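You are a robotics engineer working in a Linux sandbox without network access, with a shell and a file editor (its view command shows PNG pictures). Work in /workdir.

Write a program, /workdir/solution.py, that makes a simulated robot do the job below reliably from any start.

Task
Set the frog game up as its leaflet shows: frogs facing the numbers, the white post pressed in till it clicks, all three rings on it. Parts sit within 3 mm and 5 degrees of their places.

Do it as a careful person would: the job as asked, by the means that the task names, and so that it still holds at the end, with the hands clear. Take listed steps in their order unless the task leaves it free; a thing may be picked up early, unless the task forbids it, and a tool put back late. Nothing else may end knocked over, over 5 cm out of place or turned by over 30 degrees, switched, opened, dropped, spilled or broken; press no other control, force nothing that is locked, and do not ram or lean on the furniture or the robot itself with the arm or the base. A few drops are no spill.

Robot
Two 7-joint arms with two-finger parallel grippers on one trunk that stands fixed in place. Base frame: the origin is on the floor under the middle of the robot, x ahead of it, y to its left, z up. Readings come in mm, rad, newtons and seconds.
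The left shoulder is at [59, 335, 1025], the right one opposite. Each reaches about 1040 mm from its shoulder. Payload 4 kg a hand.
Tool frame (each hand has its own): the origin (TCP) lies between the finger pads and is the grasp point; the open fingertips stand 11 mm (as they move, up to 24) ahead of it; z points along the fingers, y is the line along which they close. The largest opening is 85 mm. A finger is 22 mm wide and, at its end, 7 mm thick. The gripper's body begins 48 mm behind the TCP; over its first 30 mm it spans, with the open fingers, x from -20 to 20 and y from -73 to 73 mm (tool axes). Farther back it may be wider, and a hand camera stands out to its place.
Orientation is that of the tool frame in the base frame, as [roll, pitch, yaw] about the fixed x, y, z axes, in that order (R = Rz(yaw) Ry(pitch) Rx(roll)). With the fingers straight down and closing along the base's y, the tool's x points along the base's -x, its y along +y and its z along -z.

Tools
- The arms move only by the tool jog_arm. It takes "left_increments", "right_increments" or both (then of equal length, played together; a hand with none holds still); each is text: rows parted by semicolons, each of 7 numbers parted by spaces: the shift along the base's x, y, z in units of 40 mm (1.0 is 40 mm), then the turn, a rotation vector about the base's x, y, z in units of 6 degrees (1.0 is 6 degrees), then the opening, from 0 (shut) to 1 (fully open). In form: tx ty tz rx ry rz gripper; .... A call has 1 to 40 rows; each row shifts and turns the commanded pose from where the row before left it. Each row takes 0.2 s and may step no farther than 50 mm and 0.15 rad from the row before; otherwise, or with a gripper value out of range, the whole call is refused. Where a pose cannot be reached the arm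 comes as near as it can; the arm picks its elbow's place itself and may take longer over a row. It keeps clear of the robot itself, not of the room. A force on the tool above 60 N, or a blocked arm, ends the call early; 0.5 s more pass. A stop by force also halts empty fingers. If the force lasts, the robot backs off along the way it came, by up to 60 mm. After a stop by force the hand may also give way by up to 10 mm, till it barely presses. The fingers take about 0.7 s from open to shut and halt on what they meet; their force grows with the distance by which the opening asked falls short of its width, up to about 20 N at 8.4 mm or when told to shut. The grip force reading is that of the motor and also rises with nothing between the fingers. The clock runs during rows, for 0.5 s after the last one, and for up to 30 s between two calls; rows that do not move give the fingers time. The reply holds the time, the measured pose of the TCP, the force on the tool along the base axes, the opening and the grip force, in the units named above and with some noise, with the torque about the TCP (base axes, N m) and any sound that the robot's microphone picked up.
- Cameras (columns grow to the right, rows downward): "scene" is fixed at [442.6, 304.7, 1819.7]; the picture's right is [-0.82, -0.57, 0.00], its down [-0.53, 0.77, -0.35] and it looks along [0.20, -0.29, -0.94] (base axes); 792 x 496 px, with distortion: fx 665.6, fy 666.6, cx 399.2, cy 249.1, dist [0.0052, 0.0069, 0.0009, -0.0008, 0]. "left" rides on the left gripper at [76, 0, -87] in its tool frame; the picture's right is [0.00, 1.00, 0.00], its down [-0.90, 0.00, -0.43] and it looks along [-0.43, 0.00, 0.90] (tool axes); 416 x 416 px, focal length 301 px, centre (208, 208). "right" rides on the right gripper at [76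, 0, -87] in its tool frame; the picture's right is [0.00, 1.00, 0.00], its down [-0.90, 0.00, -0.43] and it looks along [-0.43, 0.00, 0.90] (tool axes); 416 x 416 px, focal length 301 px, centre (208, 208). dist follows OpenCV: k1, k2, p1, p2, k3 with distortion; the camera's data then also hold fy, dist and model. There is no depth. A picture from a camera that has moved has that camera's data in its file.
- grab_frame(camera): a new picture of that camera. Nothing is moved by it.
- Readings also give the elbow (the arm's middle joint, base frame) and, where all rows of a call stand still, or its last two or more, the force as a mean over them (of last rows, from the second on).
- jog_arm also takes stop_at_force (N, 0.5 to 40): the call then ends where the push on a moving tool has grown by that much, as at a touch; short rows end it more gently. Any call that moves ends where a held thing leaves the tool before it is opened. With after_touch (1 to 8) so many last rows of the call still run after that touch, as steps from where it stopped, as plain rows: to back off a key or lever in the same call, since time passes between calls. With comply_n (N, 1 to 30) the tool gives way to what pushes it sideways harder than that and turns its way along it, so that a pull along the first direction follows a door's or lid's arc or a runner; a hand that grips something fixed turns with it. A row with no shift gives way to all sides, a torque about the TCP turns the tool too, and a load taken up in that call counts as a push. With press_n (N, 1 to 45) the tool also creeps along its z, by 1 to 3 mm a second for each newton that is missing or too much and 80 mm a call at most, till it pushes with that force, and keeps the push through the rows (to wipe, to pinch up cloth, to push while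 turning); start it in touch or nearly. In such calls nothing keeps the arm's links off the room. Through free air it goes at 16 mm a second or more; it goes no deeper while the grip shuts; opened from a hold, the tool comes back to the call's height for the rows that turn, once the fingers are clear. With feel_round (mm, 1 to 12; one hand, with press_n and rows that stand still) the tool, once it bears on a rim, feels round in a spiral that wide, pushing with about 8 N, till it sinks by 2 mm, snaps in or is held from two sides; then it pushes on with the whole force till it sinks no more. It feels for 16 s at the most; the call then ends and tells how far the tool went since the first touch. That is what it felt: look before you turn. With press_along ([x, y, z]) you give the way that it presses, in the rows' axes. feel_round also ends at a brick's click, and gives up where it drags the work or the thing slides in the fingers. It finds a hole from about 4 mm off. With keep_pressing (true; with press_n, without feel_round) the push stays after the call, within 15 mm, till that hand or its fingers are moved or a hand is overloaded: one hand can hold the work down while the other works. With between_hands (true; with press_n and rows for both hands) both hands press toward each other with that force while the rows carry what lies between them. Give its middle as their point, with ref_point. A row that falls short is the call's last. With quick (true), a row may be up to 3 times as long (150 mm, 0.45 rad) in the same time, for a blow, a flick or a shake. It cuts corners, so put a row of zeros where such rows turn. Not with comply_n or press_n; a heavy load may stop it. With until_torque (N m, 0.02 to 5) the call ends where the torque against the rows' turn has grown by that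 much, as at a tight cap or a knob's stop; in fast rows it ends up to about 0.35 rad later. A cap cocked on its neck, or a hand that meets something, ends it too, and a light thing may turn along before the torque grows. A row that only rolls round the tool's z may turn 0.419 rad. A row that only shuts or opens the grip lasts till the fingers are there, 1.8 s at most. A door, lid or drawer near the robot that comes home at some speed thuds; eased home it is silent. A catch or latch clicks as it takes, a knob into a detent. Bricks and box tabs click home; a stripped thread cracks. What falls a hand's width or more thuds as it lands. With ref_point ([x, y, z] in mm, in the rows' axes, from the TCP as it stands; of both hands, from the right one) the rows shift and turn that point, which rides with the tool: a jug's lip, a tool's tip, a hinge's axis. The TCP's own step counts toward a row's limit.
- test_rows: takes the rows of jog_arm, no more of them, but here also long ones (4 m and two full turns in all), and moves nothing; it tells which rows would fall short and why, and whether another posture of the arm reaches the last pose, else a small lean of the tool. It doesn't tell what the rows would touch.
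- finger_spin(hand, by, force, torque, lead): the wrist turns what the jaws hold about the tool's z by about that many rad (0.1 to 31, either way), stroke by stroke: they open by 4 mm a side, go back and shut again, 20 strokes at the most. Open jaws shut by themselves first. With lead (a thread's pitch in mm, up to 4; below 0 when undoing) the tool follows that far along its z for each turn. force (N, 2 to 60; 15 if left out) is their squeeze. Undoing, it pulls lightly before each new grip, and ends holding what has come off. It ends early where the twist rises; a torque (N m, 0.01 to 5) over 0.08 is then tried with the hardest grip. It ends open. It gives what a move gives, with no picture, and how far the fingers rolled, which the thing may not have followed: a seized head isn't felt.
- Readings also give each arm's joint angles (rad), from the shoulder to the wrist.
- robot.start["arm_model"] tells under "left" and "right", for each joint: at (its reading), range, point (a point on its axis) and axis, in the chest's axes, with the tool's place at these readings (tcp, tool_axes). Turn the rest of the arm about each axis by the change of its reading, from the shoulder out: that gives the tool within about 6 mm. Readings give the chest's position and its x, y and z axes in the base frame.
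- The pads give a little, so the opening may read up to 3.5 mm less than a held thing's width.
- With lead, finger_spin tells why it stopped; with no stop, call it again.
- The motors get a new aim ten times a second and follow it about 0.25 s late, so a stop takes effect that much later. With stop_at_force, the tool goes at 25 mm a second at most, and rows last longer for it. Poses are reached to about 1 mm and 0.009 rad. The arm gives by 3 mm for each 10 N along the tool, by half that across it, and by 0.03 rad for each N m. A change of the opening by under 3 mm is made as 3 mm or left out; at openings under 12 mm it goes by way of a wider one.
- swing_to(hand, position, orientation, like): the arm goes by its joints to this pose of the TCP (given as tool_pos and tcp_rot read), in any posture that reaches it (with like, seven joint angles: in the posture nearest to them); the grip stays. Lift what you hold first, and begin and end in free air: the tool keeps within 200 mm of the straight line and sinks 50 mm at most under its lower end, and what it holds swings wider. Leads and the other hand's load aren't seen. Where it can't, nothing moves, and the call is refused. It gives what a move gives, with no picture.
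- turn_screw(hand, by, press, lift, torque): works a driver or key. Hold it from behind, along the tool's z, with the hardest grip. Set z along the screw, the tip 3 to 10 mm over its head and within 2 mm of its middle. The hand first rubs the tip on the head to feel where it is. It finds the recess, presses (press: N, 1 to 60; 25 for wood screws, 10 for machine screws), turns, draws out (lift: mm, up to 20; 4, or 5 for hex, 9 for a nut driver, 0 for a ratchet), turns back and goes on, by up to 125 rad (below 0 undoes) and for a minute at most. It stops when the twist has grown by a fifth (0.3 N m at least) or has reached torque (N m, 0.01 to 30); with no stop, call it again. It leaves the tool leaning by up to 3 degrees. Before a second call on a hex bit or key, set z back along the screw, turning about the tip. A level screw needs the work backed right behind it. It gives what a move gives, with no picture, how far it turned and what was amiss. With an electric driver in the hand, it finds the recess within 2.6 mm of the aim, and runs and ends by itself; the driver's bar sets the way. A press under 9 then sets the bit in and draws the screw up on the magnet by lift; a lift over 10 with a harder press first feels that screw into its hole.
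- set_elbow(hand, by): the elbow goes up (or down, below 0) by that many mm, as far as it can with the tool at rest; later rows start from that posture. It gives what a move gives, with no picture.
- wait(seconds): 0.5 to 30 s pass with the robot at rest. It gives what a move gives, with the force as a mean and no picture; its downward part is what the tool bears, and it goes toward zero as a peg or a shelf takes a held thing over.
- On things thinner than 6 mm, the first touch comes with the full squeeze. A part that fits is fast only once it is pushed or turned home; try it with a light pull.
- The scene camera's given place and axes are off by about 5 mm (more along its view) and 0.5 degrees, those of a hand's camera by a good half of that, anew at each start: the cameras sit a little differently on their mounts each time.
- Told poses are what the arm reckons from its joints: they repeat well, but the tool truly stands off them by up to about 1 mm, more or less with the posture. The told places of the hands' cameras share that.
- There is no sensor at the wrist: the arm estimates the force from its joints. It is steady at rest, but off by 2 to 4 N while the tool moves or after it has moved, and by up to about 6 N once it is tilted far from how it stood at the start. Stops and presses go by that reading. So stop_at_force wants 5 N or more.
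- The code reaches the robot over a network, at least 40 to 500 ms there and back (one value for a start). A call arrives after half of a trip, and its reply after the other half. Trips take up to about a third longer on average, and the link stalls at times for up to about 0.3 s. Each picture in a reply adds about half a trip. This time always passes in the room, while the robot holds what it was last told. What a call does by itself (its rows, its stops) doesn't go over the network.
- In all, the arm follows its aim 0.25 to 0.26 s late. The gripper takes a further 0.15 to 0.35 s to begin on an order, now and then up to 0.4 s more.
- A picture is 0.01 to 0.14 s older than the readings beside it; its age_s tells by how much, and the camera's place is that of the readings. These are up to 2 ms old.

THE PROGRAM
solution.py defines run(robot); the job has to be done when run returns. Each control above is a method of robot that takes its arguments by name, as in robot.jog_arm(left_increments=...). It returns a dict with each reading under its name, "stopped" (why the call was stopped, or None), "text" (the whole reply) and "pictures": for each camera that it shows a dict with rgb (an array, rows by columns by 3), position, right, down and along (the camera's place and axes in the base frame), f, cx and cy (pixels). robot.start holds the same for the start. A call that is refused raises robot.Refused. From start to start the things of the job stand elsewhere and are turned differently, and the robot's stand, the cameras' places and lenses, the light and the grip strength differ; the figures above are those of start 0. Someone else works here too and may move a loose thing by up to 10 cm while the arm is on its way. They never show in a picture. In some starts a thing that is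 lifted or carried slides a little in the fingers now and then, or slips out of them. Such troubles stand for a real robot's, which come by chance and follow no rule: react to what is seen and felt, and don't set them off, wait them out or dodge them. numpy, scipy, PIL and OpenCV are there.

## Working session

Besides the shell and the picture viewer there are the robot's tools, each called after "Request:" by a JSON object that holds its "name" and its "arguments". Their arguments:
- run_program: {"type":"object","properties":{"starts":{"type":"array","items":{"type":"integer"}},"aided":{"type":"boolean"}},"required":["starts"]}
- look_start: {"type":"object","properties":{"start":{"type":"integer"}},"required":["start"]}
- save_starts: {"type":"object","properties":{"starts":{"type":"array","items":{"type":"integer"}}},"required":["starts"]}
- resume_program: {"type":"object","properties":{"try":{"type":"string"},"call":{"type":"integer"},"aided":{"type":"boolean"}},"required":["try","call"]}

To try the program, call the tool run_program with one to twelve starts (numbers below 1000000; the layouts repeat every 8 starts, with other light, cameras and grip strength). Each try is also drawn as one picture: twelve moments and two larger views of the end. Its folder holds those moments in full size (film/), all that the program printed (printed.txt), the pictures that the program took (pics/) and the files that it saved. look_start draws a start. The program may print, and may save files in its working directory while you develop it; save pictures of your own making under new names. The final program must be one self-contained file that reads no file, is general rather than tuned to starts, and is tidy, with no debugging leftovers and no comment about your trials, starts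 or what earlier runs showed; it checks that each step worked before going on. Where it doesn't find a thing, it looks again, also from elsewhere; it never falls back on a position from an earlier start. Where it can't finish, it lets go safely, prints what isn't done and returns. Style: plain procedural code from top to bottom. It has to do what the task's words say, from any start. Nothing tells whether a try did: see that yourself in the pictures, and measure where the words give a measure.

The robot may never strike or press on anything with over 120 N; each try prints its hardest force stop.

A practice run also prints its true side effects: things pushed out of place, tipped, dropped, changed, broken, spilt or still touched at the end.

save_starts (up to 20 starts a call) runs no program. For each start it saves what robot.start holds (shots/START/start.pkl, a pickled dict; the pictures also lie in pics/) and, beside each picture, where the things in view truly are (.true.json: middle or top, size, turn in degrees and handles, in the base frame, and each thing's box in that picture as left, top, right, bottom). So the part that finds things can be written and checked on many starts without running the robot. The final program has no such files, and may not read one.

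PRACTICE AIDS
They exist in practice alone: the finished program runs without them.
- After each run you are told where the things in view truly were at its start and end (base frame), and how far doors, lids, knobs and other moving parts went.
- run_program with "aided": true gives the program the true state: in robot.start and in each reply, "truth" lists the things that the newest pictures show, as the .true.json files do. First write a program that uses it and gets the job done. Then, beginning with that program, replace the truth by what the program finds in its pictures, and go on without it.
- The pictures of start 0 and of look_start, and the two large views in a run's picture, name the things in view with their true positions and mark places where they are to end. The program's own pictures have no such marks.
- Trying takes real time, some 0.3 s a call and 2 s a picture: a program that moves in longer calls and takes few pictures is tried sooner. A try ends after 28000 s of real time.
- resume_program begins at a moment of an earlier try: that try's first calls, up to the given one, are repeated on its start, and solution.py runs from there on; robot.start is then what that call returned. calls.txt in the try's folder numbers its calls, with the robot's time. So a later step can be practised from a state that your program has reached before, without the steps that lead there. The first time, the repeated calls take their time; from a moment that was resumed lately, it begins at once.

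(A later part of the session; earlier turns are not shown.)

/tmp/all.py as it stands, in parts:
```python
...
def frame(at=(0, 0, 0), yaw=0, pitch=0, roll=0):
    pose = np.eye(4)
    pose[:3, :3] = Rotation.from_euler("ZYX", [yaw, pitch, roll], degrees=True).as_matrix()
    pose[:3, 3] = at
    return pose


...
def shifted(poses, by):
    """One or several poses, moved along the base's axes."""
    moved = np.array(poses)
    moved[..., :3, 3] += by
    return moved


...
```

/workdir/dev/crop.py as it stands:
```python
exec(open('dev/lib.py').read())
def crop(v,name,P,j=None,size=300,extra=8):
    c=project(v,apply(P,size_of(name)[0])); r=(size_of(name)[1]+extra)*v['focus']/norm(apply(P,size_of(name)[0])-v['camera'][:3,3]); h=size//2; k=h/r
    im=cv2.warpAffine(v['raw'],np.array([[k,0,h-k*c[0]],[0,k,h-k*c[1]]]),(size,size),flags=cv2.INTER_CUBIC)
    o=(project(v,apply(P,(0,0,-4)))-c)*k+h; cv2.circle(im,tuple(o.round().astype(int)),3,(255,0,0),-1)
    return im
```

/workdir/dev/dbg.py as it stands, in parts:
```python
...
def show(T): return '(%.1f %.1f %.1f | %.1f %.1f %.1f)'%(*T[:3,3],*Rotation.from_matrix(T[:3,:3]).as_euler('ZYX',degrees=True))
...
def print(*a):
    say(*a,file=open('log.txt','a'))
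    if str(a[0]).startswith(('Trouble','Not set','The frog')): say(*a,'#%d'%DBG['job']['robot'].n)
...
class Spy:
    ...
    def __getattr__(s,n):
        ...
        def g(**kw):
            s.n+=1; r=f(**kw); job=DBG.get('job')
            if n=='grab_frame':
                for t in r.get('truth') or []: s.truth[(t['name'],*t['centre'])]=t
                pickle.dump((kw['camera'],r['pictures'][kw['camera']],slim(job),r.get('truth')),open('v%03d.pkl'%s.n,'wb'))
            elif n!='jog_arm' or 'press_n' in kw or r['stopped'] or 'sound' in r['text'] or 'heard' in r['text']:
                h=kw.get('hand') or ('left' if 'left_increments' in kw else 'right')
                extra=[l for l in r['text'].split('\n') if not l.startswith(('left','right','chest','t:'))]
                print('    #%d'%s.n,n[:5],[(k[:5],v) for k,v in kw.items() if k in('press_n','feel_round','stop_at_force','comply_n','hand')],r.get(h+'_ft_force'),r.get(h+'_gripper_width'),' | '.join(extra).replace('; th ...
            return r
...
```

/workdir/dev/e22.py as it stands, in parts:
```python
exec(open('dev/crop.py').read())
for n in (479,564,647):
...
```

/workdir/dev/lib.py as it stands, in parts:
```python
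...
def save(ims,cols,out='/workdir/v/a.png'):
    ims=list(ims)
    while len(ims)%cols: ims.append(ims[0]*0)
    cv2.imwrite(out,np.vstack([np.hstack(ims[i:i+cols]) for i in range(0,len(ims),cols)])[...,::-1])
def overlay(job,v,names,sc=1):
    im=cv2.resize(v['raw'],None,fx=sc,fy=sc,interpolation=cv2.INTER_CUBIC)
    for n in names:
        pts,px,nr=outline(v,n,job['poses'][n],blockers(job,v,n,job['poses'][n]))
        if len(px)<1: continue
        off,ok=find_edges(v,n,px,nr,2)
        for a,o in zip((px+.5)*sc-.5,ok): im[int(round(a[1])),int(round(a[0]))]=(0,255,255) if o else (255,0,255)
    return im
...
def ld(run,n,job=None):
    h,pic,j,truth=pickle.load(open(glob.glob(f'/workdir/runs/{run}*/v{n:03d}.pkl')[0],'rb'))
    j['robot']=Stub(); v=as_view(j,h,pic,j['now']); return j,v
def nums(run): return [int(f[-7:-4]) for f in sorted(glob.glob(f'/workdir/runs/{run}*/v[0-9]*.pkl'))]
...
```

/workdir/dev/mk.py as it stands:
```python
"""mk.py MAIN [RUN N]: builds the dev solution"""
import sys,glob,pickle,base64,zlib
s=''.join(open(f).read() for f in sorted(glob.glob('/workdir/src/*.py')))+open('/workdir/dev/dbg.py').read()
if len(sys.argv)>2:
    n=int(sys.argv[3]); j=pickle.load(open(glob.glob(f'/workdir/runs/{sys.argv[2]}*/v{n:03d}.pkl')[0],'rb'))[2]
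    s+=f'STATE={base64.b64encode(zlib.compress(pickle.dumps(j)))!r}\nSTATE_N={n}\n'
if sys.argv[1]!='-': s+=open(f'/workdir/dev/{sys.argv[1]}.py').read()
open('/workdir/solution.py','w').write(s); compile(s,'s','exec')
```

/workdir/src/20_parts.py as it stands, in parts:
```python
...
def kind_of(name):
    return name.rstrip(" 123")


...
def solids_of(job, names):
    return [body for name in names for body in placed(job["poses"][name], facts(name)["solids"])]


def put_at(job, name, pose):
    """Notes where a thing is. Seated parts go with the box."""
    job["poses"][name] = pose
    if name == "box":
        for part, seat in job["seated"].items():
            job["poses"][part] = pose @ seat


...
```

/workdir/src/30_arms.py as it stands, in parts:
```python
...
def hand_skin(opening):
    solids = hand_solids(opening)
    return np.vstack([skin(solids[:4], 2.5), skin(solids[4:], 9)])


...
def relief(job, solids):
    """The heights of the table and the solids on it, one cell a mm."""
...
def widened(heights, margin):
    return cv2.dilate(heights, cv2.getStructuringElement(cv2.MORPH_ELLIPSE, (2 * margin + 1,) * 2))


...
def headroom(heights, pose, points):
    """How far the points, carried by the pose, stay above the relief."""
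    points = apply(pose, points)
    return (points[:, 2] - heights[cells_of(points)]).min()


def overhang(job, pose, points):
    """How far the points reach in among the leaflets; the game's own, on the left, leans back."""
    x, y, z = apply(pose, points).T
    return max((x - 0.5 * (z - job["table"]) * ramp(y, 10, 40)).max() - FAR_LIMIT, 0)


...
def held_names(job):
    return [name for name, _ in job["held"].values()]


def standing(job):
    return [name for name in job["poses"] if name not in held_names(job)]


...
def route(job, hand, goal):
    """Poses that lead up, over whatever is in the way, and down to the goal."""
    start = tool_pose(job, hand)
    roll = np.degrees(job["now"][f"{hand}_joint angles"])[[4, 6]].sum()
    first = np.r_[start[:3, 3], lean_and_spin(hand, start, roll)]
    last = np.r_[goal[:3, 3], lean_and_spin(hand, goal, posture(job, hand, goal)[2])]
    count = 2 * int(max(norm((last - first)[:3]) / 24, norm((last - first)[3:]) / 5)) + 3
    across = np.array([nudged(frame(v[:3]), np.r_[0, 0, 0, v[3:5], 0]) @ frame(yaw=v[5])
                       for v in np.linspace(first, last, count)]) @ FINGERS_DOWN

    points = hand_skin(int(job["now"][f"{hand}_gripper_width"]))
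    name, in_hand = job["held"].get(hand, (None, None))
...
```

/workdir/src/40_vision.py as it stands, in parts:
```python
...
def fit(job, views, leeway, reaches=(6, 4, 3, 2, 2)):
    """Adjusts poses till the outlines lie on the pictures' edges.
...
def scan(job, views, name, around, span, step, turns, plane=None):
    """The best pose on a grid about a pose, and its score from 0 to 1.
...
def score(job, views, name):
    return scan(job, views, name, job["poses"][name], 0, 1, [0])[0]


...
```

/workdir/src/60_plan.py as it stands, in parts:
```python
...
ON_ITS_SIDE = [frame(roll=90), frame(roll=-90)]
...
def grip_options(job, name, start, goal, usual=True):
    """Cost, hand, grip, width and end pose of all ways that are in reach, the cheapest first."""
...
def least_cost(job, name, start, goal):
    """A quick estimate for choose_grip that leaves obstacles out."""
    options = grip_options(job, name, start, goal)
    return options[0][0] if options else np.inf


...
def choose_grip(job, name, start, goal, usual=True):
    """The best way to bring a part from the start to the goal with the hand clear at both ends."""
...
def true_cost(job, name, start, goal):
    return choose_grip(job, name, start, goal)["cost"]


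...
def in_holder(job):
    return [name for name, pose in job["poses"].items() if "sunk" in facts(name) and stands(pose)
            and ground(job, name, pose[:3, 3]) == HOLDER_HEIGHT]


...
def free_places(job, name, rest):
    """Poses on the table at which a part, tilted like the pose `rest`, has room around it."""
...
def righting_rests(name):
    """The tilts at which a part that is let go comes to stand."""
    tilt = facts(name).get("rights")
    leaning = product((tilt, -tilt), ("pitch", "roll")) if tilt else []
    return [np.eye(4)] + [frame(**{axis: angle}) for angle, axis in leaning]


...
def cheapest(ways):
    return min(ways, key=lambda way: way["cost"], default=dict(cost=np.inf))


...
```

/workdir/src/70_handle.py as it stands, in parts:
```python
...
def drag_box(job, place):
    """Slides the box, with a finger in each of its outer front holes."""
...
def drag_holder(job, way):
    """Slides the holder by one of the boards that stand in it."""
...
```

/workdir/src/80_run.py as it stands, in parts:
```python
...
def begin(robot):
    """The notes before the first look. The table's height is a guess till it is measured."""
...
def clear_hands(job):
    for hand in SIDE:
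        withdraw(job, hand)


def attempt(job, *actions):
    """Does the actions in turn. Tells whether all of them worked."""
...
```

```bash
cd /workdir; cp -r src bak/src_028; cut -c1-330 runs/028_start56/log.txt | head -70
```

```text
  #18 odd posture left [  92.   68.   61.   87.   14.   31. -102.] [547.  65. -62.] 225
  #28 odd posture right [-36.  91. -92.  69.  40.  54.  40.] [607.  67.  36.] 284
    #31 swing [('hand', 'right')] [-1.2, -1.9, -0.7] 85.2 
  #33 fit box 0.79 [-0.30 0.27 0.08 -0.01 0.01 0.11]; left[1.08 1.67 -0.31 -0.15 -0.31 -0.03]; right[-2.46 0.79 -0.77 0.27 0.14 -0.15]
survey #33 box 740 -9 804 5; red board 719 -281 745 4; holder 667 -285 740 4; blue board 1 665 -265 745 4; blue board 2 613 -268 745 4; spinner 553 141 755 160; post 633 -368 747 4; ring 1 588 54 740 -3; ring 2 658 258 740 -1; ring 3 686 356 740 -0; big frog 756 269 740 31; small frog 1 745 159 740 -10; bridge 1 673 -435 740 35;
  #36 fit box 0.80 [0.12 -0.02 0.05 0.01 0.02 -0.01]
  #41 fit box 0.87 [-0.25 -0.06 0.14 0.01 0.01 0.28]
  #43 fit box 0.87 [-0.22 -0.25 0.08 0.01 0.00 -0.13]
  #46 fit box 0.80 [0.04 -0.32 0.04 0.01 0.00 -0.27]
== small frog 1 left cost 0.3 w30 lean 25>25  t 196.0 call 46
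  #48 fit small frog 1 0.69 [0.23 -0.26 -0.25 0.00 0.01 0.03]
  #57 fit box 0.74 [-0.36 -0.23 0.02 -0.00 -0.00 0.06]
  #57 held small frog 1 0.75 [0.69 0.01 0.46 -0.00 -0.44 -0.06]
  #57 held small frog 1 0.75 [0.69 0.01 0.46 -0.00 -0.44 -0.06]
  #57 fit small frog 1 0.75 [-0.00 0.00 -0.08 0.01 -0.05 -0.06]; box 0.75 [0.33 0.05 -0.28 0.00 -0.03 -0.05]
  #61 fit box 0.72 [-0.34 -0.05 0.10 -0.01 0.00 0.04]
  #61 held small frog 1 0.75 [0.04 -0.01 0.38 0.01 0.01 -0.06]
  #61 held small frog 1 0.75 [0.04 -0.01 0.38 0.01 0.01 -0.06]
  #61 fit small frog 1 0.75 [0.01 0.00 0.01 0.01 -0.01 -0.05]; box 0.72 [0.61 -0.12 0.02 -0.01 -0.03 -0.07]
    #64 off seat [0.34 -0.44 4.71 -0.04 -0.24 -0.26] [-1.0, 0.9, -1.3]
    #65 jog_a [('press', 12)] [-7.2, 3.8, 10.2] 30.4 
    #65 off seat [0.47 -0.31 0.62 -0.03 -0.41 -0.26] [-7.2, 3.8, 10.2]
  #67 fit box 0.71 [-0.17 -0.85 0.04 0.01 0.01 0.07]
  #67 held small frog 1 0.66 [0.93 0.18 0.13 -0.09 -1.42 -0.09]
  #67 held small frog 1 0.70 [-1.36 0.19 0.11 -0.06 2.19 0.16]
  #67 fit small frog 1 0.69 [0.04 0.04 -0.00 0.02 -0.07 0.11]; box 0.72 [0.30 0.14 -0.26 0.02 0.02 -0.03]
== small frog 2 left cost 0.4 w30 lean 20>20  t 246.4 call 72
  #74 fit small frog 2 0.68 [-0.01 -0.39 -0.16 -0.00 0.01 0.30]
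    #80 jog_a [] [0.6, 0.8, 0.3] 0.0 stopped in row 4 (left hand): the held thing left the tool
  #80 forget small frog 2 (745.4 349.1 793.0 | 25.5 -0.1 -0.1)
Trouble: the small frog 2 slipped out of the fingers.
    #87 swing [('hand', 'left')] [-0.8, 1.2, -0.5] 85.2 
  #101 odd posture left [-62.  84. -62.  73.   1.  44.  89.] [588.  67.  61.] 215
  #106 identify small frog 2 [750. 349. 763.] -> (767.5 356.4 757.2 | 30.2 -85.2 -7.0) tilt 85 score 0.70 
survey #106 box 698 -22 804 -20; red board 719 -281 745 4; holder 667 -285 740 4; blue board 1 665 -265 745 4; blue board 2 613 -268 745 4; spinner 553 141 755 160; post 633 -367 747 0; ring 1 588 54 740 -7; ring 2 658 258 740 -6; ring 3 687 356 740 -4; big frog 756 269 740 31; bridge 1 673 -435 740 35; bridge 2 539 -161 740 154
== small frog 2 left cost 6.3 w30 lean 25>25 STOPOVER (621.9 186.9 749.8 | 30.0 -35.0 -0.0) t 346.2 call 106
  #108 fit small frog 2 0.57 [-0.12 -0.51 0.50 -0.31 0.00 -0.03]
  #117 held small frog 2 0.70 [0.82 0.21 -0.03 0.15 -0.97 -0.05]
  #117 held small frog 2 0.70 [0.82 0.21 -0.03 0.15 -0.97 -0.05]
  #117 fit small frog 2 0.70 [0.01 0.06 0.00 0.06 0.00 -0.04]; box 0.86 [-0.09 0.98 -0.07 -0.03 0.02 0.02]
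  #121 held small frog 2 0.60 [0.14 -0.00 -0.01 0.05 -0.19 -0.05]
  #121 held small frog 2 0.60 [0.14 -0.00 -0.01 0.05 -0.19 -0.05]
  #121 fit small frog 2 0.60 [-0.01 0.00 0.00 0.01 0.00 -0.06]; box 0.85 [0.06 0.08 -0.07 -0.01 0.01 -0.00]
    #124 jog_a [('press', 7)] [-1.5, 1.0, 6.4] 30.4 
    #124 off seat [0.98 -0.01 1.11 0.16 0.20 0.02] [-1.5, 1.0, 6.4]
  #126 forget small frog 2 (622.3 187.9 751.0 | 30.1 -34.7 0.1)
  #134 identify small frog 2 [624. 190. 763.] -> (627.9 190.7 740.3 | 30.1 -0.0 0.0) tilt 0 score 0.65 
== small frog 2 left cost 0.5 w30 lean 20>20  t 441.4 call 134
  #136 fit small frog 2 0.75 [0.37 -0.18 -0.01 0.00 -0.01 0.00]
    #142 jog_a [] [0.1, 0.6, -0.2] 0.0 stopped in row 9 (left hand): the held thing left the tool
  #142 forget small frog 2 (690.2 109.6 822.5 | 7.3 2.1 0.5)
Trouble: the small frog 2 slipped out of the fingers.
  #162 odd posture left [-45.  76. -64.  85.  14.  35.  70.] [544.  55.  61.] 232
    #165 swing [('hand', 'left')] [-0.5, 1.3, 0.6] 85.2 
  #167 identify small frog 2 [699. 138. 763.] -> (685.1 137.9 757.1 | -174.7 -85.4 2.5) tilt 85 score 0.59 
survey #167 box 697 -23 804 -20; red board 719 -281 745 4; holder 667 -285 740 4; blue board 1 665 -265 745 4; blue board 2 613 -268 745 4; spinner 553 141 755 160; post 632 -367 747 -2; ring 1 588 54 740 -10; ring 2 658 258 740 -11; ring 3 687 356 740 -7; big frog 757 269 740 31; bridge 1 673 -435 740 35; bridge 2 539 -161 740 
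Trouble: no grip brings a small frog to its seat.
survey #183 box 697 -22 804 -20; red board 719 -281 745 4; holder 667 -285 740 4; blue board 1 665 -264 745 4; blue board 2 613 -268 745 4; spinner 554 141 755 160; post 633 -367 747 0; ring 1 589 55 739 -11; ring 2 659 258 740 -8; ring 3 687 356 740 -11; big frog 757 270 740 31; bridge 1 673 -435 740 35; bridge 2 539 -161 740 1
Trouble: no grip brings a small frog to its seat.
survey #199 box 698 -23 804 -20; red board 719 -281 745 4; holder 667 -285 740 4; blue board 1 665 -264 745 4; blue board 2 613 -268 745 4; spinner 553 141 755 160; post 633 -368 747 -2; ring 1 589 54 739 -10; ring 2 658 258 740 -9; ring 3 687 356 740 -11; big frog 756 269 740 31; bridge 1 673 -435 740 35; bridge 2 539 -161 740 
Trouble: no grip brings a small frog to its seat.
survey #215 box 697 -23 804 -20; red board 718 -281 745 4; holder 667 -285 740 4; blue board 1 665 -265 745 4; blue board 2 613 -268 745 4; spinner 553 141 755 160; post 632 -367 747 2; ring 1 588 54 739 -9; ring 2 658 258 740 -13; ring 3 687 356 740 -10; big frog 756 269 740 31; bridge 1 672 -435 740 35; bridge 2 539 -161 740 1
Trouble: no grip brings a small frog to its seat.
Not set up: small frog, big frog, spinner, bridge, bridge, red board, blue board, blue board, post, ring, ring, ring, the post's click
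```

```bash
cd /workdir && cut -c1-420 runs/028_start60/log.txt | grep -v "held\|off seat\|#[0-9]* fit" | head -70
```

```text
  #18 odd posture left [  92.   66.   58.   88.   19.   32. -106.] [544.  65. -62.] 215
  #28 odd posture right [-30.  89. -84.  55.  24.  63.  72.] [650.  77.  52.] 216
    #31 swing [('hand', 'right')] [1.1, -0.9, 0.0] 85.1 
survey #33 box 738 -9 804 1; red board 747 -277 745 -15; holder 697 -263 740 -15; blue board 1 702 -244 745 -15; spinner 602 208 755 9; blue board 2 652 -230 745 -15; post 637 -330 747 -6; ring 1 525 81 740 -0; ring 2 617 272 740 -1; ring 3 621 346 740 0; big frog 721 248 740 -13; bridge 1 560 -219 740 19; small frog 1 711 172 740 -4; bridge 2 538 -329 740 159; small frog 2 777 375 740 -12 MISSING []
== small frog 2 left cost 0.1 w30 lean 25>25  t 215.8 call 46
Trouble: the box is not where it was.
  #67 forget box (695.5 -22.3 804.2 | -13.8 0.0 0.0)
  #67 forget blue board 1 (702.1 -243.7 745.2 | -15.3 -0.0 0.0)
  #67 forget red board (746.9 -276.9 745.2 | -15.4 -0.0 0.0)
  #67 forget post (636.7 -329.5 747.2 | -5.9 0.0 0.0)
  #67 forget blue board 2 (652.0 -229.8 745.2 | -15.3 -0.0 0.0)
survey #67 holder 697 -263 740 -15; spinner 602 208 755 9; ring 1 525 81 740 3; ring 2 617 272 740 -1; ring 3 621 346 740 0; big frog 721 248 740 -13; bridge 1 559 -219 741 19; small frog 1 711 173 740 -5; bridge 2 537 -329 740 159; small frog 2 519 401 982 -0; box 728 -98 804 -6 MISSING ['red board', 'blue board 1', 'blue board 2', 'post']
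Trouble: the left hand did not get through (None).
    #76 jog_a [('stop_', 8)] [-0.5, -0.6, 0.4] 30.4 stopped in row 19 (left hand): the force on the tool changed by as much as was asked; the commanded pose now lies on the row's line, as far along as the tool got
    #77 jog_a [('press', 7)] [-2.8, 0.1, 5.1] 30.4 
  #79 forget small frog 2 (772.0 135.1 740.1 | -0.2 -0.2 -0.2)
    #83 swing [('hand', 'left')] [-0.7, -2.4, -0.1] 84.8 
  #97 odd posture left [-40.  85. -63.  66.   2.  45.  87.] [614.  66.  55.] 200
  #102 identify small frog 2 [769. 135. 763.] -> (771.7 135.1 740.5 | -0.2 0.0 0.0) tilt 0 score 0.69 
  #108 odd posture right [-76.  73. -78.  83.  13.  47.  51.] [545.  70.  40.] 268
  #109 identify red board [ 759. -316.  799.] -> (753.1 -312.0 741.1 | -6.6 0.0 -0.0) tilt 0 score 0.56 
    #111 swing [('hand', 'right')] [1.3, 0.0, 0.5] 85.1 
  #116 odd posture right [-73.  72. -84.  96.  39.  40.  24.] [489.  55.  41.] 306
  #117 identify blue board 1 [ 710. -300.  791.] -> (702.4 -286.0 745.2 | -6.5 0.0 0.0) tilt 0 score 0.64 
    #119 swing [('hand', 'right')] [0.2, 0.1, -0.3] 85.1 
  #125 identify blue board 2 [ 653. -292.  791.] -> (651.3 -281.6 745.1 | -6.8 -0.0 0.0) tilt 0 score 0.67 
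    #127 swing [('hand', 'right')] [2.6, -1.4, -1.7] 85.1 
  #133 identify post [ 637. -330.  775.] -> no 0.00
  #138 odd posture right [-66.  70. -61.  91.   8.  42.  68.] [516.  60.  60.] 222
  #139 identify post [ 637. -330.  775.] -> no 0.00
  #145 odd posture left [-54.  54. -65.  96.  -3.  41. 103.] [491.  60.  88.] 206
    #148 swing [('hand', 'right')] [0.0, -0.3, 0.0] 85.1 
  #160 identify post [ 637. -330.  775.] -> no 0.00
  #165 odd posture right [-65.  69. -58.  91.   2.  42.  73.] [516.  60.  60.] 211
  #166 identify post [ 637. -330.  775.] -> no 0.00
  #170 odd posture left [-64.  71. -60.  99.   6.  39.  87.] [477.  59.  81.] 237
  #174 identify post [581. 256. 768.] -> no 0.06
  #193 odd posture right [-69.  78. -72.  91.  26.  45.  54.] [516.  60.  60.] 276
  #194 identify post [ 637. -330.  775.] -> no 0.00
    #196 swing [('hand', 'right')] [0.6, -0.7, -0.1] 85.1 
  #202 identify post [ 637. -330.  775.] -> no 0.00
  #208 identify post [471. 186. 768.] -> no 0.00
survey #208 holder 697 -263 740 -15; spinner 602 208 755 8; ring 1 525 81 740 4; ring 2 617 272 740 -1; ring 3 621 346 740 1; big frog 722 248 740 -13; bridge 1 559 -219 741 19; small frog 1 711 173 741 -4; bridge 2 537 -329 741 159; box 728 -98 804 -6; small frog 2 772 136 740 -1; red board 754 -313 742 -6; blue board 1 703 -286 745 -7; blue board 2 651 -282 745 -7 MISSING ['post']
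== small frog 2 left cost 1.7 w30 lean 40>40  t 878.4 call 208
    #227 jog_a [('press', 12)] [-5.2, 2.6, 9.5] 30.4 
== small frog 1 left cost 0.7 w30 lean 30>30  t 940.5 call 234
    #253 jog_a [('press', 12)] [-4.8, 2.9, 9.9] 30.4 
== big frog left cost 3.4 w46 lean 30>30  t 1000.3 call 260
    #279 jog_a [('press', 12)] [-5.7, 3.8, 7.3] 46.1 
== spinner left cost 2.3 w56 lean 20>20  t 1058.5 call 286
    #305 jog_a [('press', 12)] [-5.6, 2.2, 10.8] 56.0 
== bridge 2 right cost 0.6 w16 lean 20>20  t 1114.5 call 312
  #322 odd posture left [ 97.  86.  45. 103. -91. -47. -15.] [476.  92. -73.] 238
    #332 jog_a [('press', 12)] [-1.2, -3.0, 11.1] 16.0 
== bridge 1 right cost 0.8 w16 lean 25>25  t 1184.3 call 339
    #358 jog_a [('press', 12)] [-1.0, -1.1, 11.3] 16.0 
Trouble: no grip brings a red board to its seat.
  #387 identify post [ 637. -330.  775.] -> no 0.00
    #389 swing [('hand', 'right')] [3.3, -2.7, -0.8] 85.1 
  #394 odd posture right [-76.  91. -82.  96.  42.  44.  24.] [488.  61.  43.] 347
  #395 identify post [ 637. -330.  775.] -> no 0.00
    #397 swing [('hand', 'right')] [1.2, 1.5, -0.5] 85.1 
  #402 odd posture right [-73.  81. -59.  79.  -3.  50.  97.] [564.  71.  73.] 218
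  #403 identify post [ 664. -416.  768.] -> no 0.00
  #420 odd posture right [ 68.  61.  53. 106.  19.  27. -50.] [460.  61. -20.] 223
  #422 odd posture right [-76.  93. -84.  96.  45.  45.  22.] [488.  61.  43.] 359
  #423 identify post [ 637. -330.  775.] -> no 0.00
    #425 swing [('hand', 'right')] [1.5, -0.1, 0.0] 85.1 
  #430 odd posture right [-76.  91. -83.  96.  43.  44.  24.] [488.  61.  43.] 349
  #431 identify post [ 637. -330.  775.] -> no 0.00
```

```bash
cd /workdir && cut -c1-250 runs/028_start57/log.txt | sed -n '/== bridge/,/== red/p'
```

```text
== bridge 2 right cost 0.4 w16 lean 20>20  t 444.0 call 154
  #157 fit bridge 2 0.53 [0.16 0.13 0.19 0.00 -0.00 1.86]
  #166 fit box 0.77 [-2.87 0.55 0.44 -0.04 -0.04 -0.13]
  #166 held bridge 2 0.37 [0.02 0.81 1.08 0.45 -0.12 -0.02]
  #166 held bridge 2 0.37 [-0.15 2.87 -0.75 2.61 0.03 -0.00]
  #166 fit bridge 2 0.37 [-0.21 -0.42 0.77 -0.29 0.01 -0.10]; box 0.73 [2.21 2.83 0.96 -0.01 -0.28 0.15]
  #170 fit box 0.78 [-0.30 -0.10 0.23 -0.02 0.03 -0.13]
  #170 held bridge 2 0.56 [-2.03 0.16 -1.33 0.11 0.17 -0.77]
  #170 held bridge 2 0.56 [-2.09 0.53 -1.54 0.66 0.25 -0.77]
  #170 fit bridge 2 0.56 [0.22 -0.44 0.68 -0.38 -0.52 -0.04]; box 0.74 [1.79 2.75 0.16 0.02 -0.05 0.12]
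    #173 off seat [-0.95 -0.64 8.10 -0.59 0.39 -0.06] [-0.7, 0.2, 5.9]
    #174 jog_a [('press', 7)] [-1.2, -0.1, 7.1] 16.1 
    #174 off seat [-1.05 -0.72 8.01 -0.70 0.39 -0.06] [-1.2, -0.1, 7.1]
    #175 jog_a [('press', 12), ('feel_', 4)] [-0.3, -0.2, -0.4] 16.1 the right went: [-0.1, 0.6, -8.5] | stopped in row 3 (right hand): it sank and bears again, or is held from two sides
    #175 off seat [-1.65 -0.25 -0.62 0.49 1.17 -0.38] [-0.3, -0.2, -0.4]
    #176 jog_a [('press', 12)] [-4.0, -2.9, 11.7] 16.1 
    #176 off seat [-1.94 -0.24 -0.72 0.43 1.17 -0.38] [-4.0, -2.9, 11.7]
  #178 fit box 0.74 [-0.10 0.04 0.12 -0.03 0.04 -0.12]
  #178 held bridge 2 0.56 [0.34 0.44 -0.74 0.05 -0.53 -0.27]
  #178 held bridge 2 0.56 [0.34 0.47 -0.75 0.09 -0.53 -0.27]
  #178 fit bridge 2 0.57 [0.31 -0.57 0.73 -0.58 -0.49 -0.06]; box 0.71 [1.43 2.72 0.08 0.01 -0.03 0.10]
== bridge 1 right cost 0.9 w16 lean 15>15  t 514.7 call 183
  #186 fit bridge 1 0.57 [0.02 0.46 0.25 -0.00 -0.00 -1.24]
  #195 fit box 0.77 [-4.47 -1.29 0.86 -0.06 -0.05 -0.12]
  #195 held bridge 1 0.37 [-0.37 0.22 1.27 0.42 -0.14 -0.25]
  #195 held bridge 1 0.47 [-0.44 -2.22 4.10 -1.62 0.03 -0.21]
  #195 fit bridge 1 0.48 [0.10 1.80 -2.20 1.37 -0.27 0.02]; box 0.75 [0.12 3.89 -0.63 0.09 -0.06 0.18]
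  #199 fit box 0.76 [-4.45 -0.99 0.84 -0.07 -0.02 -0.20]
  #199 held bridge 1 0.34 [0.09 0.18 0.24 -0.08 -0.22 -0.06]
  #199 held bridge 1 0.40 [-0.08 -4.32 1.08 -5.70 0.05 0.01]
  #199 fit bridge 1 0.41 [0.10 0.89 -1.10 0.51 -0.15 -0.01]; box 0.60 [-0.02 1.13 -0.95 -0.03 -0.03 0.11]
    #202 off seat [0.42 -0.61 3.74 -0.11 0.14 -0.00] [0.0, -3.3, 0.8]
    #203 jog_a [('press', 12)] [-1.3, -0.9, 9.8] 15.6 
    #203 off seat [1.00 3.01 0.94 0.00 -0.26 0.07] [-1.3, -0.9, 9.8]
  #205 fit box 0.75 [-3.98 -1.48 0.85 -0.04 -0.01 -0.14]
  #205 held bridge 1 0.40 [-0.24 1.29 -0.38 0.43 0.08 -0.21]
  #205 held bridge 1 0.45 [-0.19 -1.55 3.54 0.45 0.07 -0.17]
  #205 fit bridge 1 0.41 [-0.03 0.83 -1.33 -0.40 0.06 -0.07]; box 0.60 [0.02 -0.14 -0.73 -0.02 0.00 0.04]
Trouble: the bridge 1 did not go into its seat.
survey #215 box 678 -31 805 11; red board 744 -269 746 21; holder 696 -288 741 21; blue board 1 689 -269 745 21; blue board 2 640 -287 745 21; post 686 -377 748 30; ring 1 565 194 740 4; ring 2 641 274 740 1; ring 3 713 296 741 2; bridge 1 530 -401 9
  #219 fit box 0.62 [-2.18 -0.43 0.22 -0.04 -0.05 0.01]
  #219 held bridge 1 0.50 [-0.01 -0.37 -4.00 -1.32 0.04 0.06]
  #219 held bridge 1 0.42 [0.02 -2.82 -12.07 4.63 0.01 -0.10]
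  #219 fit bridge 1 0.40 [-0.03 0.82 -3.03 -0.56 0.02 -0.02]; box 0.65 [-0.13 0.76 0.02 -0.02 -0.08 0.02]
  #223 fit box 0.72 [-3.22 -0.56 0.60 -0.03 -0.02 -0.09]
  #223 held bridge 1 0.36 [0.08 0.21 -0.82 -0.08 -0.05 -0.00]
  #223 held bridge 1 0.52 [0.17 -2.45 2.00 -1.76 -0.11 0.05]
  #223 fit bridge 1 0.54 [-0.13 2.16 -2.25 1.31 0.08 0.06]; box 0.77 [0.04 4.33 -0.57 0.08 0.00 0.29]
    #226 off seat [0.28 0.07 4.34 -0.03 -0.09 0.26] [1.3, 0.4, 0.4]
    #227 jog_a [('press', 12)] [-2.0, -0.6, 10.6] 16.1 
    #227 off seat [0.02 0.33 1.34 -0.03 -0.09 0.26] [-2.0, -0.6, 10.6]
  #229 fit box 0.77 [-3.36 -0.53 0.63 -0.04 -0.01 -0.27]
  #229 held bridge 1 0.42 [-0.07 1.38 -1.40 0.69 0.04 -0.06]
  #229 held bridge 1 0.53 [-0.03 -2.44 2.28 -1.94 0.01 -0.00]
  #229 fit bridge 1 0.43 [0.04 1.33 -1.21 0.90 -0.00 -0.07]; box 0.62 [0.08 0.39 -0.66 -0.03 0.00 0.03]
  NOT SITTING bridge 1 0.37 #233
  #233 forget bridge 1 (666.2 -97.2 795.8 | 10.6 -0.2 -0.1)
Trouble: the bridge 1 has left its seat.
  #256 odd posture right [-48.  90. -85.  83.  33.  47.  77.] [549.  67.  78.] 313
  #257 identify bridge 1 [667. -95. 826.] -> (666.2 -95.2 795.8 | 10.6 -0.2 -0.0) tilt 0 score 0.46 SEATED
survey #257 box 676 -31 805 11; red board 745 -270 745 21; holder 696 -288 741 21; blue board 1 689 -269 745 21; blue board 2 640 -288 745 21; post 686 -377 748 26; ring 1 564 192 740 10; ring 2 639 274 740 -5; ring 3 711 296 740 -1 MISSING []
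== red board left cost 2.6 w8 lean 50>50  t 717.9 call 257
```

```bash
cd /workdir && grep -n "^survey" runs/028_start54/log.txt | cut -c1-400; python - <<'EOF'
exec(open('/workdir/dev/lib.py').read())
print(nums('028_start54')[:20])
EOF
cat > dev/far.py <<'EOF'
def run(robot):
    job=begin(robot)
    box=job['poses']['box']
    drag_box(job,shifted(box,(-70,0,0))@frame(yaw=-38))
    p=job['poses']; h=p['holder']; to=shifted(h,(-20,-70,0))
    w=cheapest(choose_grip(job,n,p[n],to@inv(h)@p[n]) for n in in_holder(job) if kind_of(n)=='blue board')
    attempt(job,lambda job:drag_holder(job,w))
    clear_hands(job)
EOF
```

```text
6:survey #34 box 740 -32 804 20; red board 791 -357 745 -33; holder 747 -329 740 -33; blue board 1 714 -285 745 -33; blue board 2 758 -313 745 -33; spinner 616 208 755 172; post 671 -375 747 -23; ring 1 609 309 740 2; ring 2 565 91 740 1; ring 3 707 157 740 -1; bridge 1 600 -260 740 147; bridge 2 551 -183 740 156; big frog 743 253 740 -14; small frog 1 760 149 740 3; small frog 2 698 344 740 17 MI
[3, 5, 9, 11, 14, 16, 19, 21, 25, 28, 30, 34, 36, 41, 43, 46, 49, 57, 58, 61]
```

```bash
cd /workdir && python dev/mk.py far 028_start54 36
```

```text
(no output)
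```

Request:
{"name": "resume_program", "arguments": {"try": "028_start54", "call": 36}}

```text
start 54: the program ran to its end; ended at 251 s after 24 calls; force stops 0; side effects: none; picture: runs/029_start54/film.png
truly, at the start (base frame, mm): frog game box middle [739.0, -33.0, 786.0], turned -70.0 degrees; red back board middle [791.0, -358.0, 804.0], turned -123.0 degrees; blue side board middle [758.0, -313.0, 791.0], turned -123.0 degrees; brass bridge middle [551.0, -183.0, 761.0], turned -114.0 degrees; blue side board middle [714.0, -285.0, 791.0], turned -123.0 degrees; brass bridge middle [600.0, -260.0, 761.0], turned -123.0 degrees; big brass frog middle [741.0, 254.0, 772.0], turned -104.0 degrees; small brass frog middle [696.0, 344.0, 763.0], turned -72.0 degrees; small brass frog middle [758.0, 148.0, 763.0], turned -87.0 degrees; paddle spinner middle [615.0, 208.0, 755.0], turned -98.0 degrees; throwing ring middle [608.0, 309.0, 744.0], turned -68.0 degrees; throwing ring middle [707.0, 157.0, 744.0], turned -77.0 degrees; throwing ring middle [565.0, 91.0, 744.0], turned -114.0 degrees; white ring post middle [670.0, -376.0, 775.0], turned -123.0 degrees
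truly, at the end (base frame, mm): frog game box middle [669.0, -32.0, 786.0], turned -109.0 degrees; red back board middle [775.0, -423.0, 804.0], turned -121.0 degrees; blue side board middle [740.0, -380.0, 791.0], turned -121.0 degrees; brass bridge middle [551.0, -183.0, 761.0], turned -114.0 degrees; blue side board middle [694.0, -355.0, 791.0], turned -122.0 degrees; brass bridge middle [600.0, -260.0, 761.0], turned -123.0 degrees; big brass frog middle [741.0, 254.0, 772.0], turned -104.0 degrees; small brass frog middle [696.0, 344.0, 763.0], turned -72.0 degrees; small brass frog middle [758.0, 148.0, 763.0], turned -87.0 degrees; paddle spinner middle [615.0, 208.0, 755.0], turned -98.0 degrees; throwing ring middle [608.0, 309.0, 744.0], turned -68.0 degrees; throwing ring middle [707.0, 157.0, 744.0], turned -77.0 degrees; throwing ring middle [565.0, 91.0, 744.0], turned -114.0 degrees; white ring post middle [653.0, -445.0, 775.0], turned -123.0 degrees; brass roof knob middle [640.0, -540.0, 752.0], turned -90.0 degrees; board holder middle [729.0, -398.0, 750.0], turned -121.0 degrees
```

```bash
cd /workdir && cat > dev/e23.py <<'EOF'
exec(open('dev/crop.py').read())
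N=nums('028_start56'); print(N[-32:])
i=N.index(167); job=ld('028_start56',N[i+1])[0]; views=[ld('028_start56',k)[1] for k in N[i-2:i+1]]
name='small frog 2'; P=job['poses'][name]; print(show(P))
save([overlay(job,v,[name],1) for v in views]+[crop(v,name,P,size=416) for v in views],3)
for rest in [P,*ON_ITS_SIDE,*righting_rests(name)]:
    pl=free_places(job,name,rest); c=[least_cost(job,name,P,p) for p in pl]; o=np.argsort(c)[:20]
    print(show(rest),len(pl),np.isfinite(c).sum(),[round(true_cost(job,name,P,pl[k]),1) for k in o[:6]])
print(true_cost(job,name,P,P))
for cost,hand,grip,width,end in grip_options(job,name,P,P)[:60]:
    pick=P@grip; around=widened(relief(job,solids_of(job,set(standing(job))-{name})),2)
    print(round(cost,1),hand,width,pick[:3,2].round(2),pick[:3,1].round(2),round(headroom(around,pick,hand_skin(width+7)),1),overhang(job,pick,hand_skin(width+7)))
EOF
python dev/e23.py
```

```text
[121, 129, 131, 134, 136, 147, 149, 151, 153, 156, 158, 161, 163, 167, 172, 174, 176, 178, 180, 183, 187, 190, 192, 194, 197, 199, 203, 206, 208, 210, 213, 215]
(685.1 137.9 757.1 | -174.7 -85.4 2.5)
(685.1 137.9 757.1 | -174.7 -85.4 2.5) 316 268 [inf, inf, inf, inf, inf, inf]
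(0.0 0.0 0.0 | 0.0 0.0 90.0) 312 0 [inf, inf, inf, inf, inf, inf]
(0.0 0.0 0.0 | 0.0 0.0 -90.0) 308 0 [inf, inf, inf, inf, inf, inf]
(0.0 0.0 0.0 | 0.0 0.0 0.0) 319 0 [inf, inf, inf, inf, inf, inf]
(0.0 0.0 0.0 | 0.0 35.0 0.0) 328 0 [inf, inf, inf, inf, inf, inf]
(0.0 0.0 0.0 | 0.0 0.0 35.0) 331 0 [inf, inf, inf, inf, inf, inf]
(0.0 0.0 0.0 | 0.0 -35.0 0.0) 327 212 [inf, inf, inf, inf, inf, inf]
(0.0 0.0 0.0 | 0.0 0.0 -35.0) 330 0 [inf, inf, inf, inf, inf, inf]
inf
0.9 left 30 [-0.01 -0.   -1.  ] [ 0.14 -0.99  0.  ] -34.1 0
0.9 left 30 [ 0.08  0.01 -1.  ] [ 0.14 -0.99  0.  ] -34.1 0
1.0 left 30 [ 0.17  0.02 -0.99] [ 0.14 -0.99  0.  ] -34.3 0
1.0 left 30 [ 0.25  0.03 -0.97] [ 0.14 -0.99  0.  ] -38.5 0
1.1 left 30 [ 0.33  0.04 -0.94] [ 0.14 -0.99  0.  ] -38.9 0
1.5 left 30 [ 0.41  0.05 -0.91] [ 0.14 -0.99  0.  ] -41.2 0
1.7 left 30 [-0.09 -0.02 -1.  ] [ 0.14 -0.99  0.  ] -30.1 0
1.8 right 30 [ 0.41  0.05 -0.91] [ 0.14 -0.99  0.  ] -41.2 0
1.9 right 30 [ 0.49  0.06 -0.87] [ 0.14 -0.99  0.  ] -38.1 0
2.0 right 30 [ 0.56  0.07 -0.82] [ 0.14 -0.99  0.  ] -42.0 0
2.1 left 30 [ 0.49  0.06 -0.87] [ 0.14 -0.99  0.  ] -38.1 0
2.7 left 30 [ 0.56  0.07 -0.82] [ 0.14 -0.99  0.  ] -42.0 0
2.8 right 30 [ 0.63  0.08 -0.77] [ 0.14 -0.99  0.  ] -44.3 0
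3.3 right 30 [ 0.33  0.04 -0.94] [ 0.14 -0.99  0.  ] -38.9 0
3.4 left 30 [ 0.63  0.08 -0.77] [ 0.14 -0.99  0.  ] -44.3 0
3.6 right 30 [ 0.7   0.09 -0.71] [ 0.14 -0.99  0.  ] -45.0 0
4.2 left 30 [ 0.7   0.09 -0.71] [ 0.14 -0.99  0.  ] -45.0 0
4.5 right 30 [ 0.75  0.1  -0.65] [ 0.14 -0.99  0.  ] -47.4 0
5.3 left 30 [ 0.75  0.1  -0.65] [ 0.14 -0.99  0.  ] -47.4 0
5.4 right 30 [ 0.81  0.11 -0.58] [ 0.14 -0.99  0.  ] -42.9 0
5.5 left 30 [-0.18 -0.03 -0.98] [ 0.14 -0.99  0.  ] -26.2 0
6.5 right 30 [ 0.85  0.12 -0.51] [ 0.14 -0.99  0.  ] -45.4 0
7.2 left 30 [ 0.81  0.11 -0.58] [ 0.14 -0.99  0.  ] -42.9 0
7.5 right 30 [ 0.9   0.12 -0.43] [ 0.14 -0.99  0.  ] -44.3 0
7.7 right 30 [ 0.25  0.03 -0.97] [ 0.14 -0.99  0.  ] -38.5 0
8.6 right 30 [ 0.93  0.13 -0.35] [ 0.14 -0.99  0.  ] -48.2 0
8.7 left 30 [ 0.85  0.12 -0.51] [ 0.14 -0.99  0.  ] -45.4 0
9.5 left 30 [ 0.9   0.12 -0.43] [ 0.14 -0.99  0.  ] -44.3 0
9.7 left 30 [ 0.97  0.13 -0.18] [ 0.14 -0.99  0.  ] -34.8 0
10.1 left 30 [ 0.93  0.13 -0.35] [ 0.14 -0.99  0.  ] -48.2 0
10.2 right 30 [ 0.96  0.13 -0.27] [ 0.14 -0.99  0.  ] -40.1 0
10.4 left 30 [ 0.96  0.13 -0.27] [ 0.14 -0.99  0.  ] -40.1 0
12.0 right 30 [ 0.97  0.13 -0.18] [ 0.14 -0.99  0.  ] -34.8 0
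```

View /workdir/v/a.png

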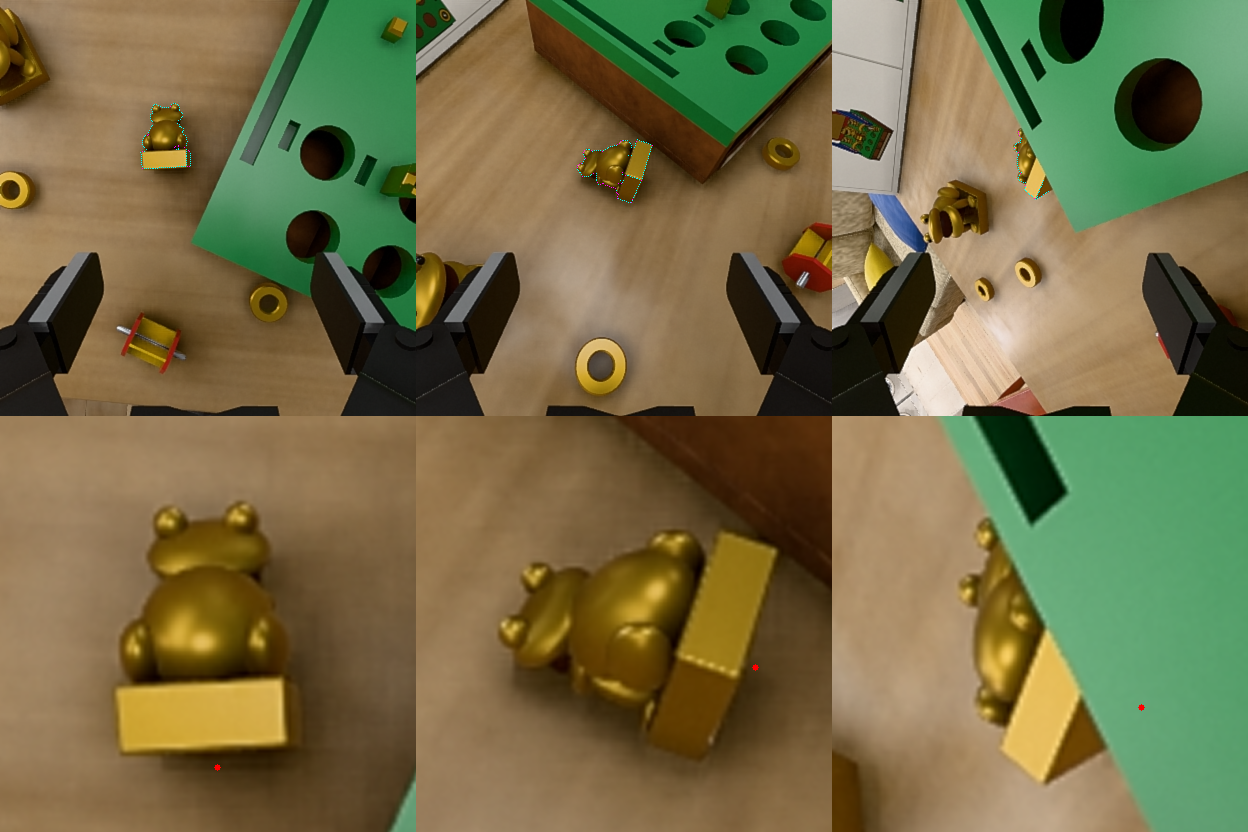

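```bash
cd /workdir && head -8 runs/028_start57/log.txt | cut -c1-300; grep "fit box" runs/028_start57/log.txt | cut -c1-100 | head -60; cat > dev/e24.py <<'EOF'
exec(open('dev/crop.py').read())
run=sys.argv[1]; ims=[]
for n in map(int,sys.argv[2:]):
    job,v=ld(run,n); b0=job['poses']['box']
    held=dict(job['held']); job['held']={h:x for h,x in held.items()}
    j=dict(job,poses=dict(job['poses']))
    val,p=scan(j,[v],'box',b0,8,1,(-2,-1,0,1,2)); put_at(j,'box',p); v2=dict(v); fit(j,[v2],{'box':(4,4,.3,.05,.05,4)},(4,3,2,2))
    print(n,v['hand'],'held' if v['hand'] in held else '',show(j['poses']['box']),'%.2f'%score(j,[v2],'box'),np.degrees(job['now'][v['hand']+'_joint angles']).round(),v['camera'][:3,3].round(),job['now'][v['hand']+'_ft_force'])
    ims.append(overlay(j,v2,['box']+held_names(job),1))
save(ims,3)
EOF
python dev/e24.py 028_start57 165 166 194 195 198 199
```

```text
    #3 swing [('hand', 'left')] [-2.3, 1.6, -0.9] 85.2 
  #22 odd posture left [-35.  93. -95.  74.  47.  51.  33.] [585.  64.  36.] 312
    #25 swing [('hand', 'left')] [-0.7, -0.6, -1.9] 85.2 
  #29 odd posture right [ 89.  57.  61.  91.   3.  31. -82.] [532.  57. -59.] 210
  #35 fit box 0.77 [-1.09 0.49 1.44 -0.01 -0.02 -0.07]; left[-1.31 0.36 -3.50 -0.23 0.02 0.17]; right[-0.95 0.43 -1.75 0.08 0.02 -0.02]
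survey #35 box 720 -15 805 21; red board 744 -269 746 21; holder 696 -288 741 21; blue board 1 689 -269 745 21; blue board 2 640 -287 745 21; spinner 634 357 755 171; post 686 -377 748 30; ring 1 565 192 740 -0; ring 2 640 273 740 -0; ring 3 712 295 740 -1; bridge 1 545 -352 740 15; big frog 785 204
  #37 fit box 0.79 [0.08 0.31 0.16 -0.03 -0.01 0.00]
  #42 fit box 0.81 [1.15 0.76 0.14 -0.00 -0.03 0.30]
  #35 fit box 0.77 [-1.09 0.49 1.44 -0.01 -0.02 -0.07]; left[-1.31 0.36 -3.50 -0.23 0.02 0.17]; righ
  #37 fit box 0.79 [0.08 0.31 0.16 -0.03 -0.01 0.00]
  #42 fit box 0.81 [1.15 0.76 0.14 -0.00 -0.03 0.30]
  #44 fit box 0.80 [0.67 -0.38 0.16 0.00 -0.02 -0.14]
  #47 fit box 0.78 [0.01 0.18 0.10 -0.02 -0.06 -0.16]
  #60 fit box 0.71 [-0.72 2.33 -0.39 -0.01 -0.01 -0.10]
  #64 fit box 0.70 [-1.11 3.04 -0.63 0.02 -0.00 -0.04]
  #70 fit box 0.71 [-0.85 3.32 -0.60 0.01 0.01 -0.02]
  #86 fit box 0.69 [0.05 2.42 -0.38 -0.04 0.02 0.09]
  #90 fit box 0.69 [0.35 2.69 -0.51 -0.01 0.01 -0.03]
  #97 fit box 0.69 [0.58 2.78 -0.43 -0.01 0.01 0.02]
  #113 fit box 0.74 [-0.22 1.37 -0.37 0.01 -0.01 -0.04]
  #117 fit box 0.70 [-0.53 1.93 -0.67 0.01 0.00 -0.08]
  #123 fit box 0.73 [-0.40 2.14 -0.64 0.01 0.01 -0.06]
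  #139 fit box 0.72 [-0.37 -0.08 0.97 0.09 -0.10 0.10]
  #143 fit box 0.68 [0.20 0.89 -0.16 -0.01 0.02 -0.03]
  #149 fit box 0.66 [0.68 6.83 -0.74 -0.01 0.05 -0.09]
  #166 fit box 0.77 [-2.87 0.55 0.44 -0.04 -0.04 -0.13]
  #170 fit box 0.78 [-0.30 -0.10 0.23 -0.02 0.03 -0.13]
  #178 fit box 0.74 [-0.10 0.04 0.12 -0.03 0.04 -0.12]
  #195 fit box 0.77 [-4.47 -1.29 0.86 -0.06 -0.05 -0.12]
  #199 fit box 0.76 [-4.45 -0.99 0.84 -0.07 -0.02 -0.20]
  #205 fit box 0.75 [-3.98 -1.48 0.85 -0.04 -0.01 -0.14]
  #219 fit box 0.62 [-2.18 -0.43 0.22 -0.04 -0.05 0.01]
  #223 fit box 0.72 [-3.22 -0.56 0.60 -0.03 -0.02 -0.09]
  #229 fit box 0.77 [-3.36 -0.53 0.63 -0.04 -0.01 -0.27]
  #270 fit box 0.80 [-0.76 -0.49 0.56 0.04 -0.01 0.08]
  #274 fit box 0.76 [-0.78 -0.14 0.53 0.01 0.00 -0.02]
  #323 fit box 0.85 [-0.38 -2.41 -0.45 0.03 -0.02 -0.20]
  #327 fit box 0.86 [-0.61 -0.72 -0.28 0.03 -0.01 -0.01]
  #379 fit box 0.71 [0.52 1.01 -0.17 0.02 0.00 0.03]
  #383 fit box 0.67 [0.05 1.85 -0.25 0.01 0.00 0.01]
  #403 fit box 0.69 [0.60 1.32 -0.17 0.02 0.01 0.09]
  #407 fit box 0.68 [0.38 1.47 -0.26 0.00 -0.01 -0.04]
  #427 fit box 0.80 [-0.86 0.52 0.77 0.02 0.03 0.08]
  #431 fit box 0.74 [0.60 1.20 -0.24 -0.01 -0.00 -0.02]
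165 right held (679.3 -30.0 804.6 | 10.6 -0.0 0.0) 0.77 [ 12.  60. -30.  49.   7.  69.  72.] [636.  63. 988.] [0.9, -0.1, -0.1]
166 left  (676.2 -33.5 805.0 | 10.5 -0.0 -0.0) 0.77 [  94.   69.   31.   99.   69.   58. -166.] [404. -39. 953.] [-2.0, 0.9, 0.4]
194 right held (675.9 -28.9 804.6 | 10.7 -0.0 -0.0) 0.78 [ 38.  61.  32.  43. -13.  83. -98.] [ 678. -142.  984.] [-0.1, -0.2, -0.8]
195 left  (676.5 -33.6 805.4 | 10.5 -0.0 -0.1) 0.77 [  89.   77.   34.   63.   50.   69. -100.] [ 454. -218.  953.] [-2.6, 0.1, -1.7]
198 right held (675.7 -28.9 804.6 | 10.7 -0.1 0.0) 0.77 [ 38.  62.  32.  45. -14.  81. -98.] [ 677. -141.  964.] [-0.2, -0.1, 0.1]
199 left  (676.7 -33.5 805.6 | 10.5 -0.1 -0.0) 0.76 [  89.   77.   34.   63.   50.   69. -100.] [ 454. -218.  953.] [-2.5, 0.1, -1.6]
```

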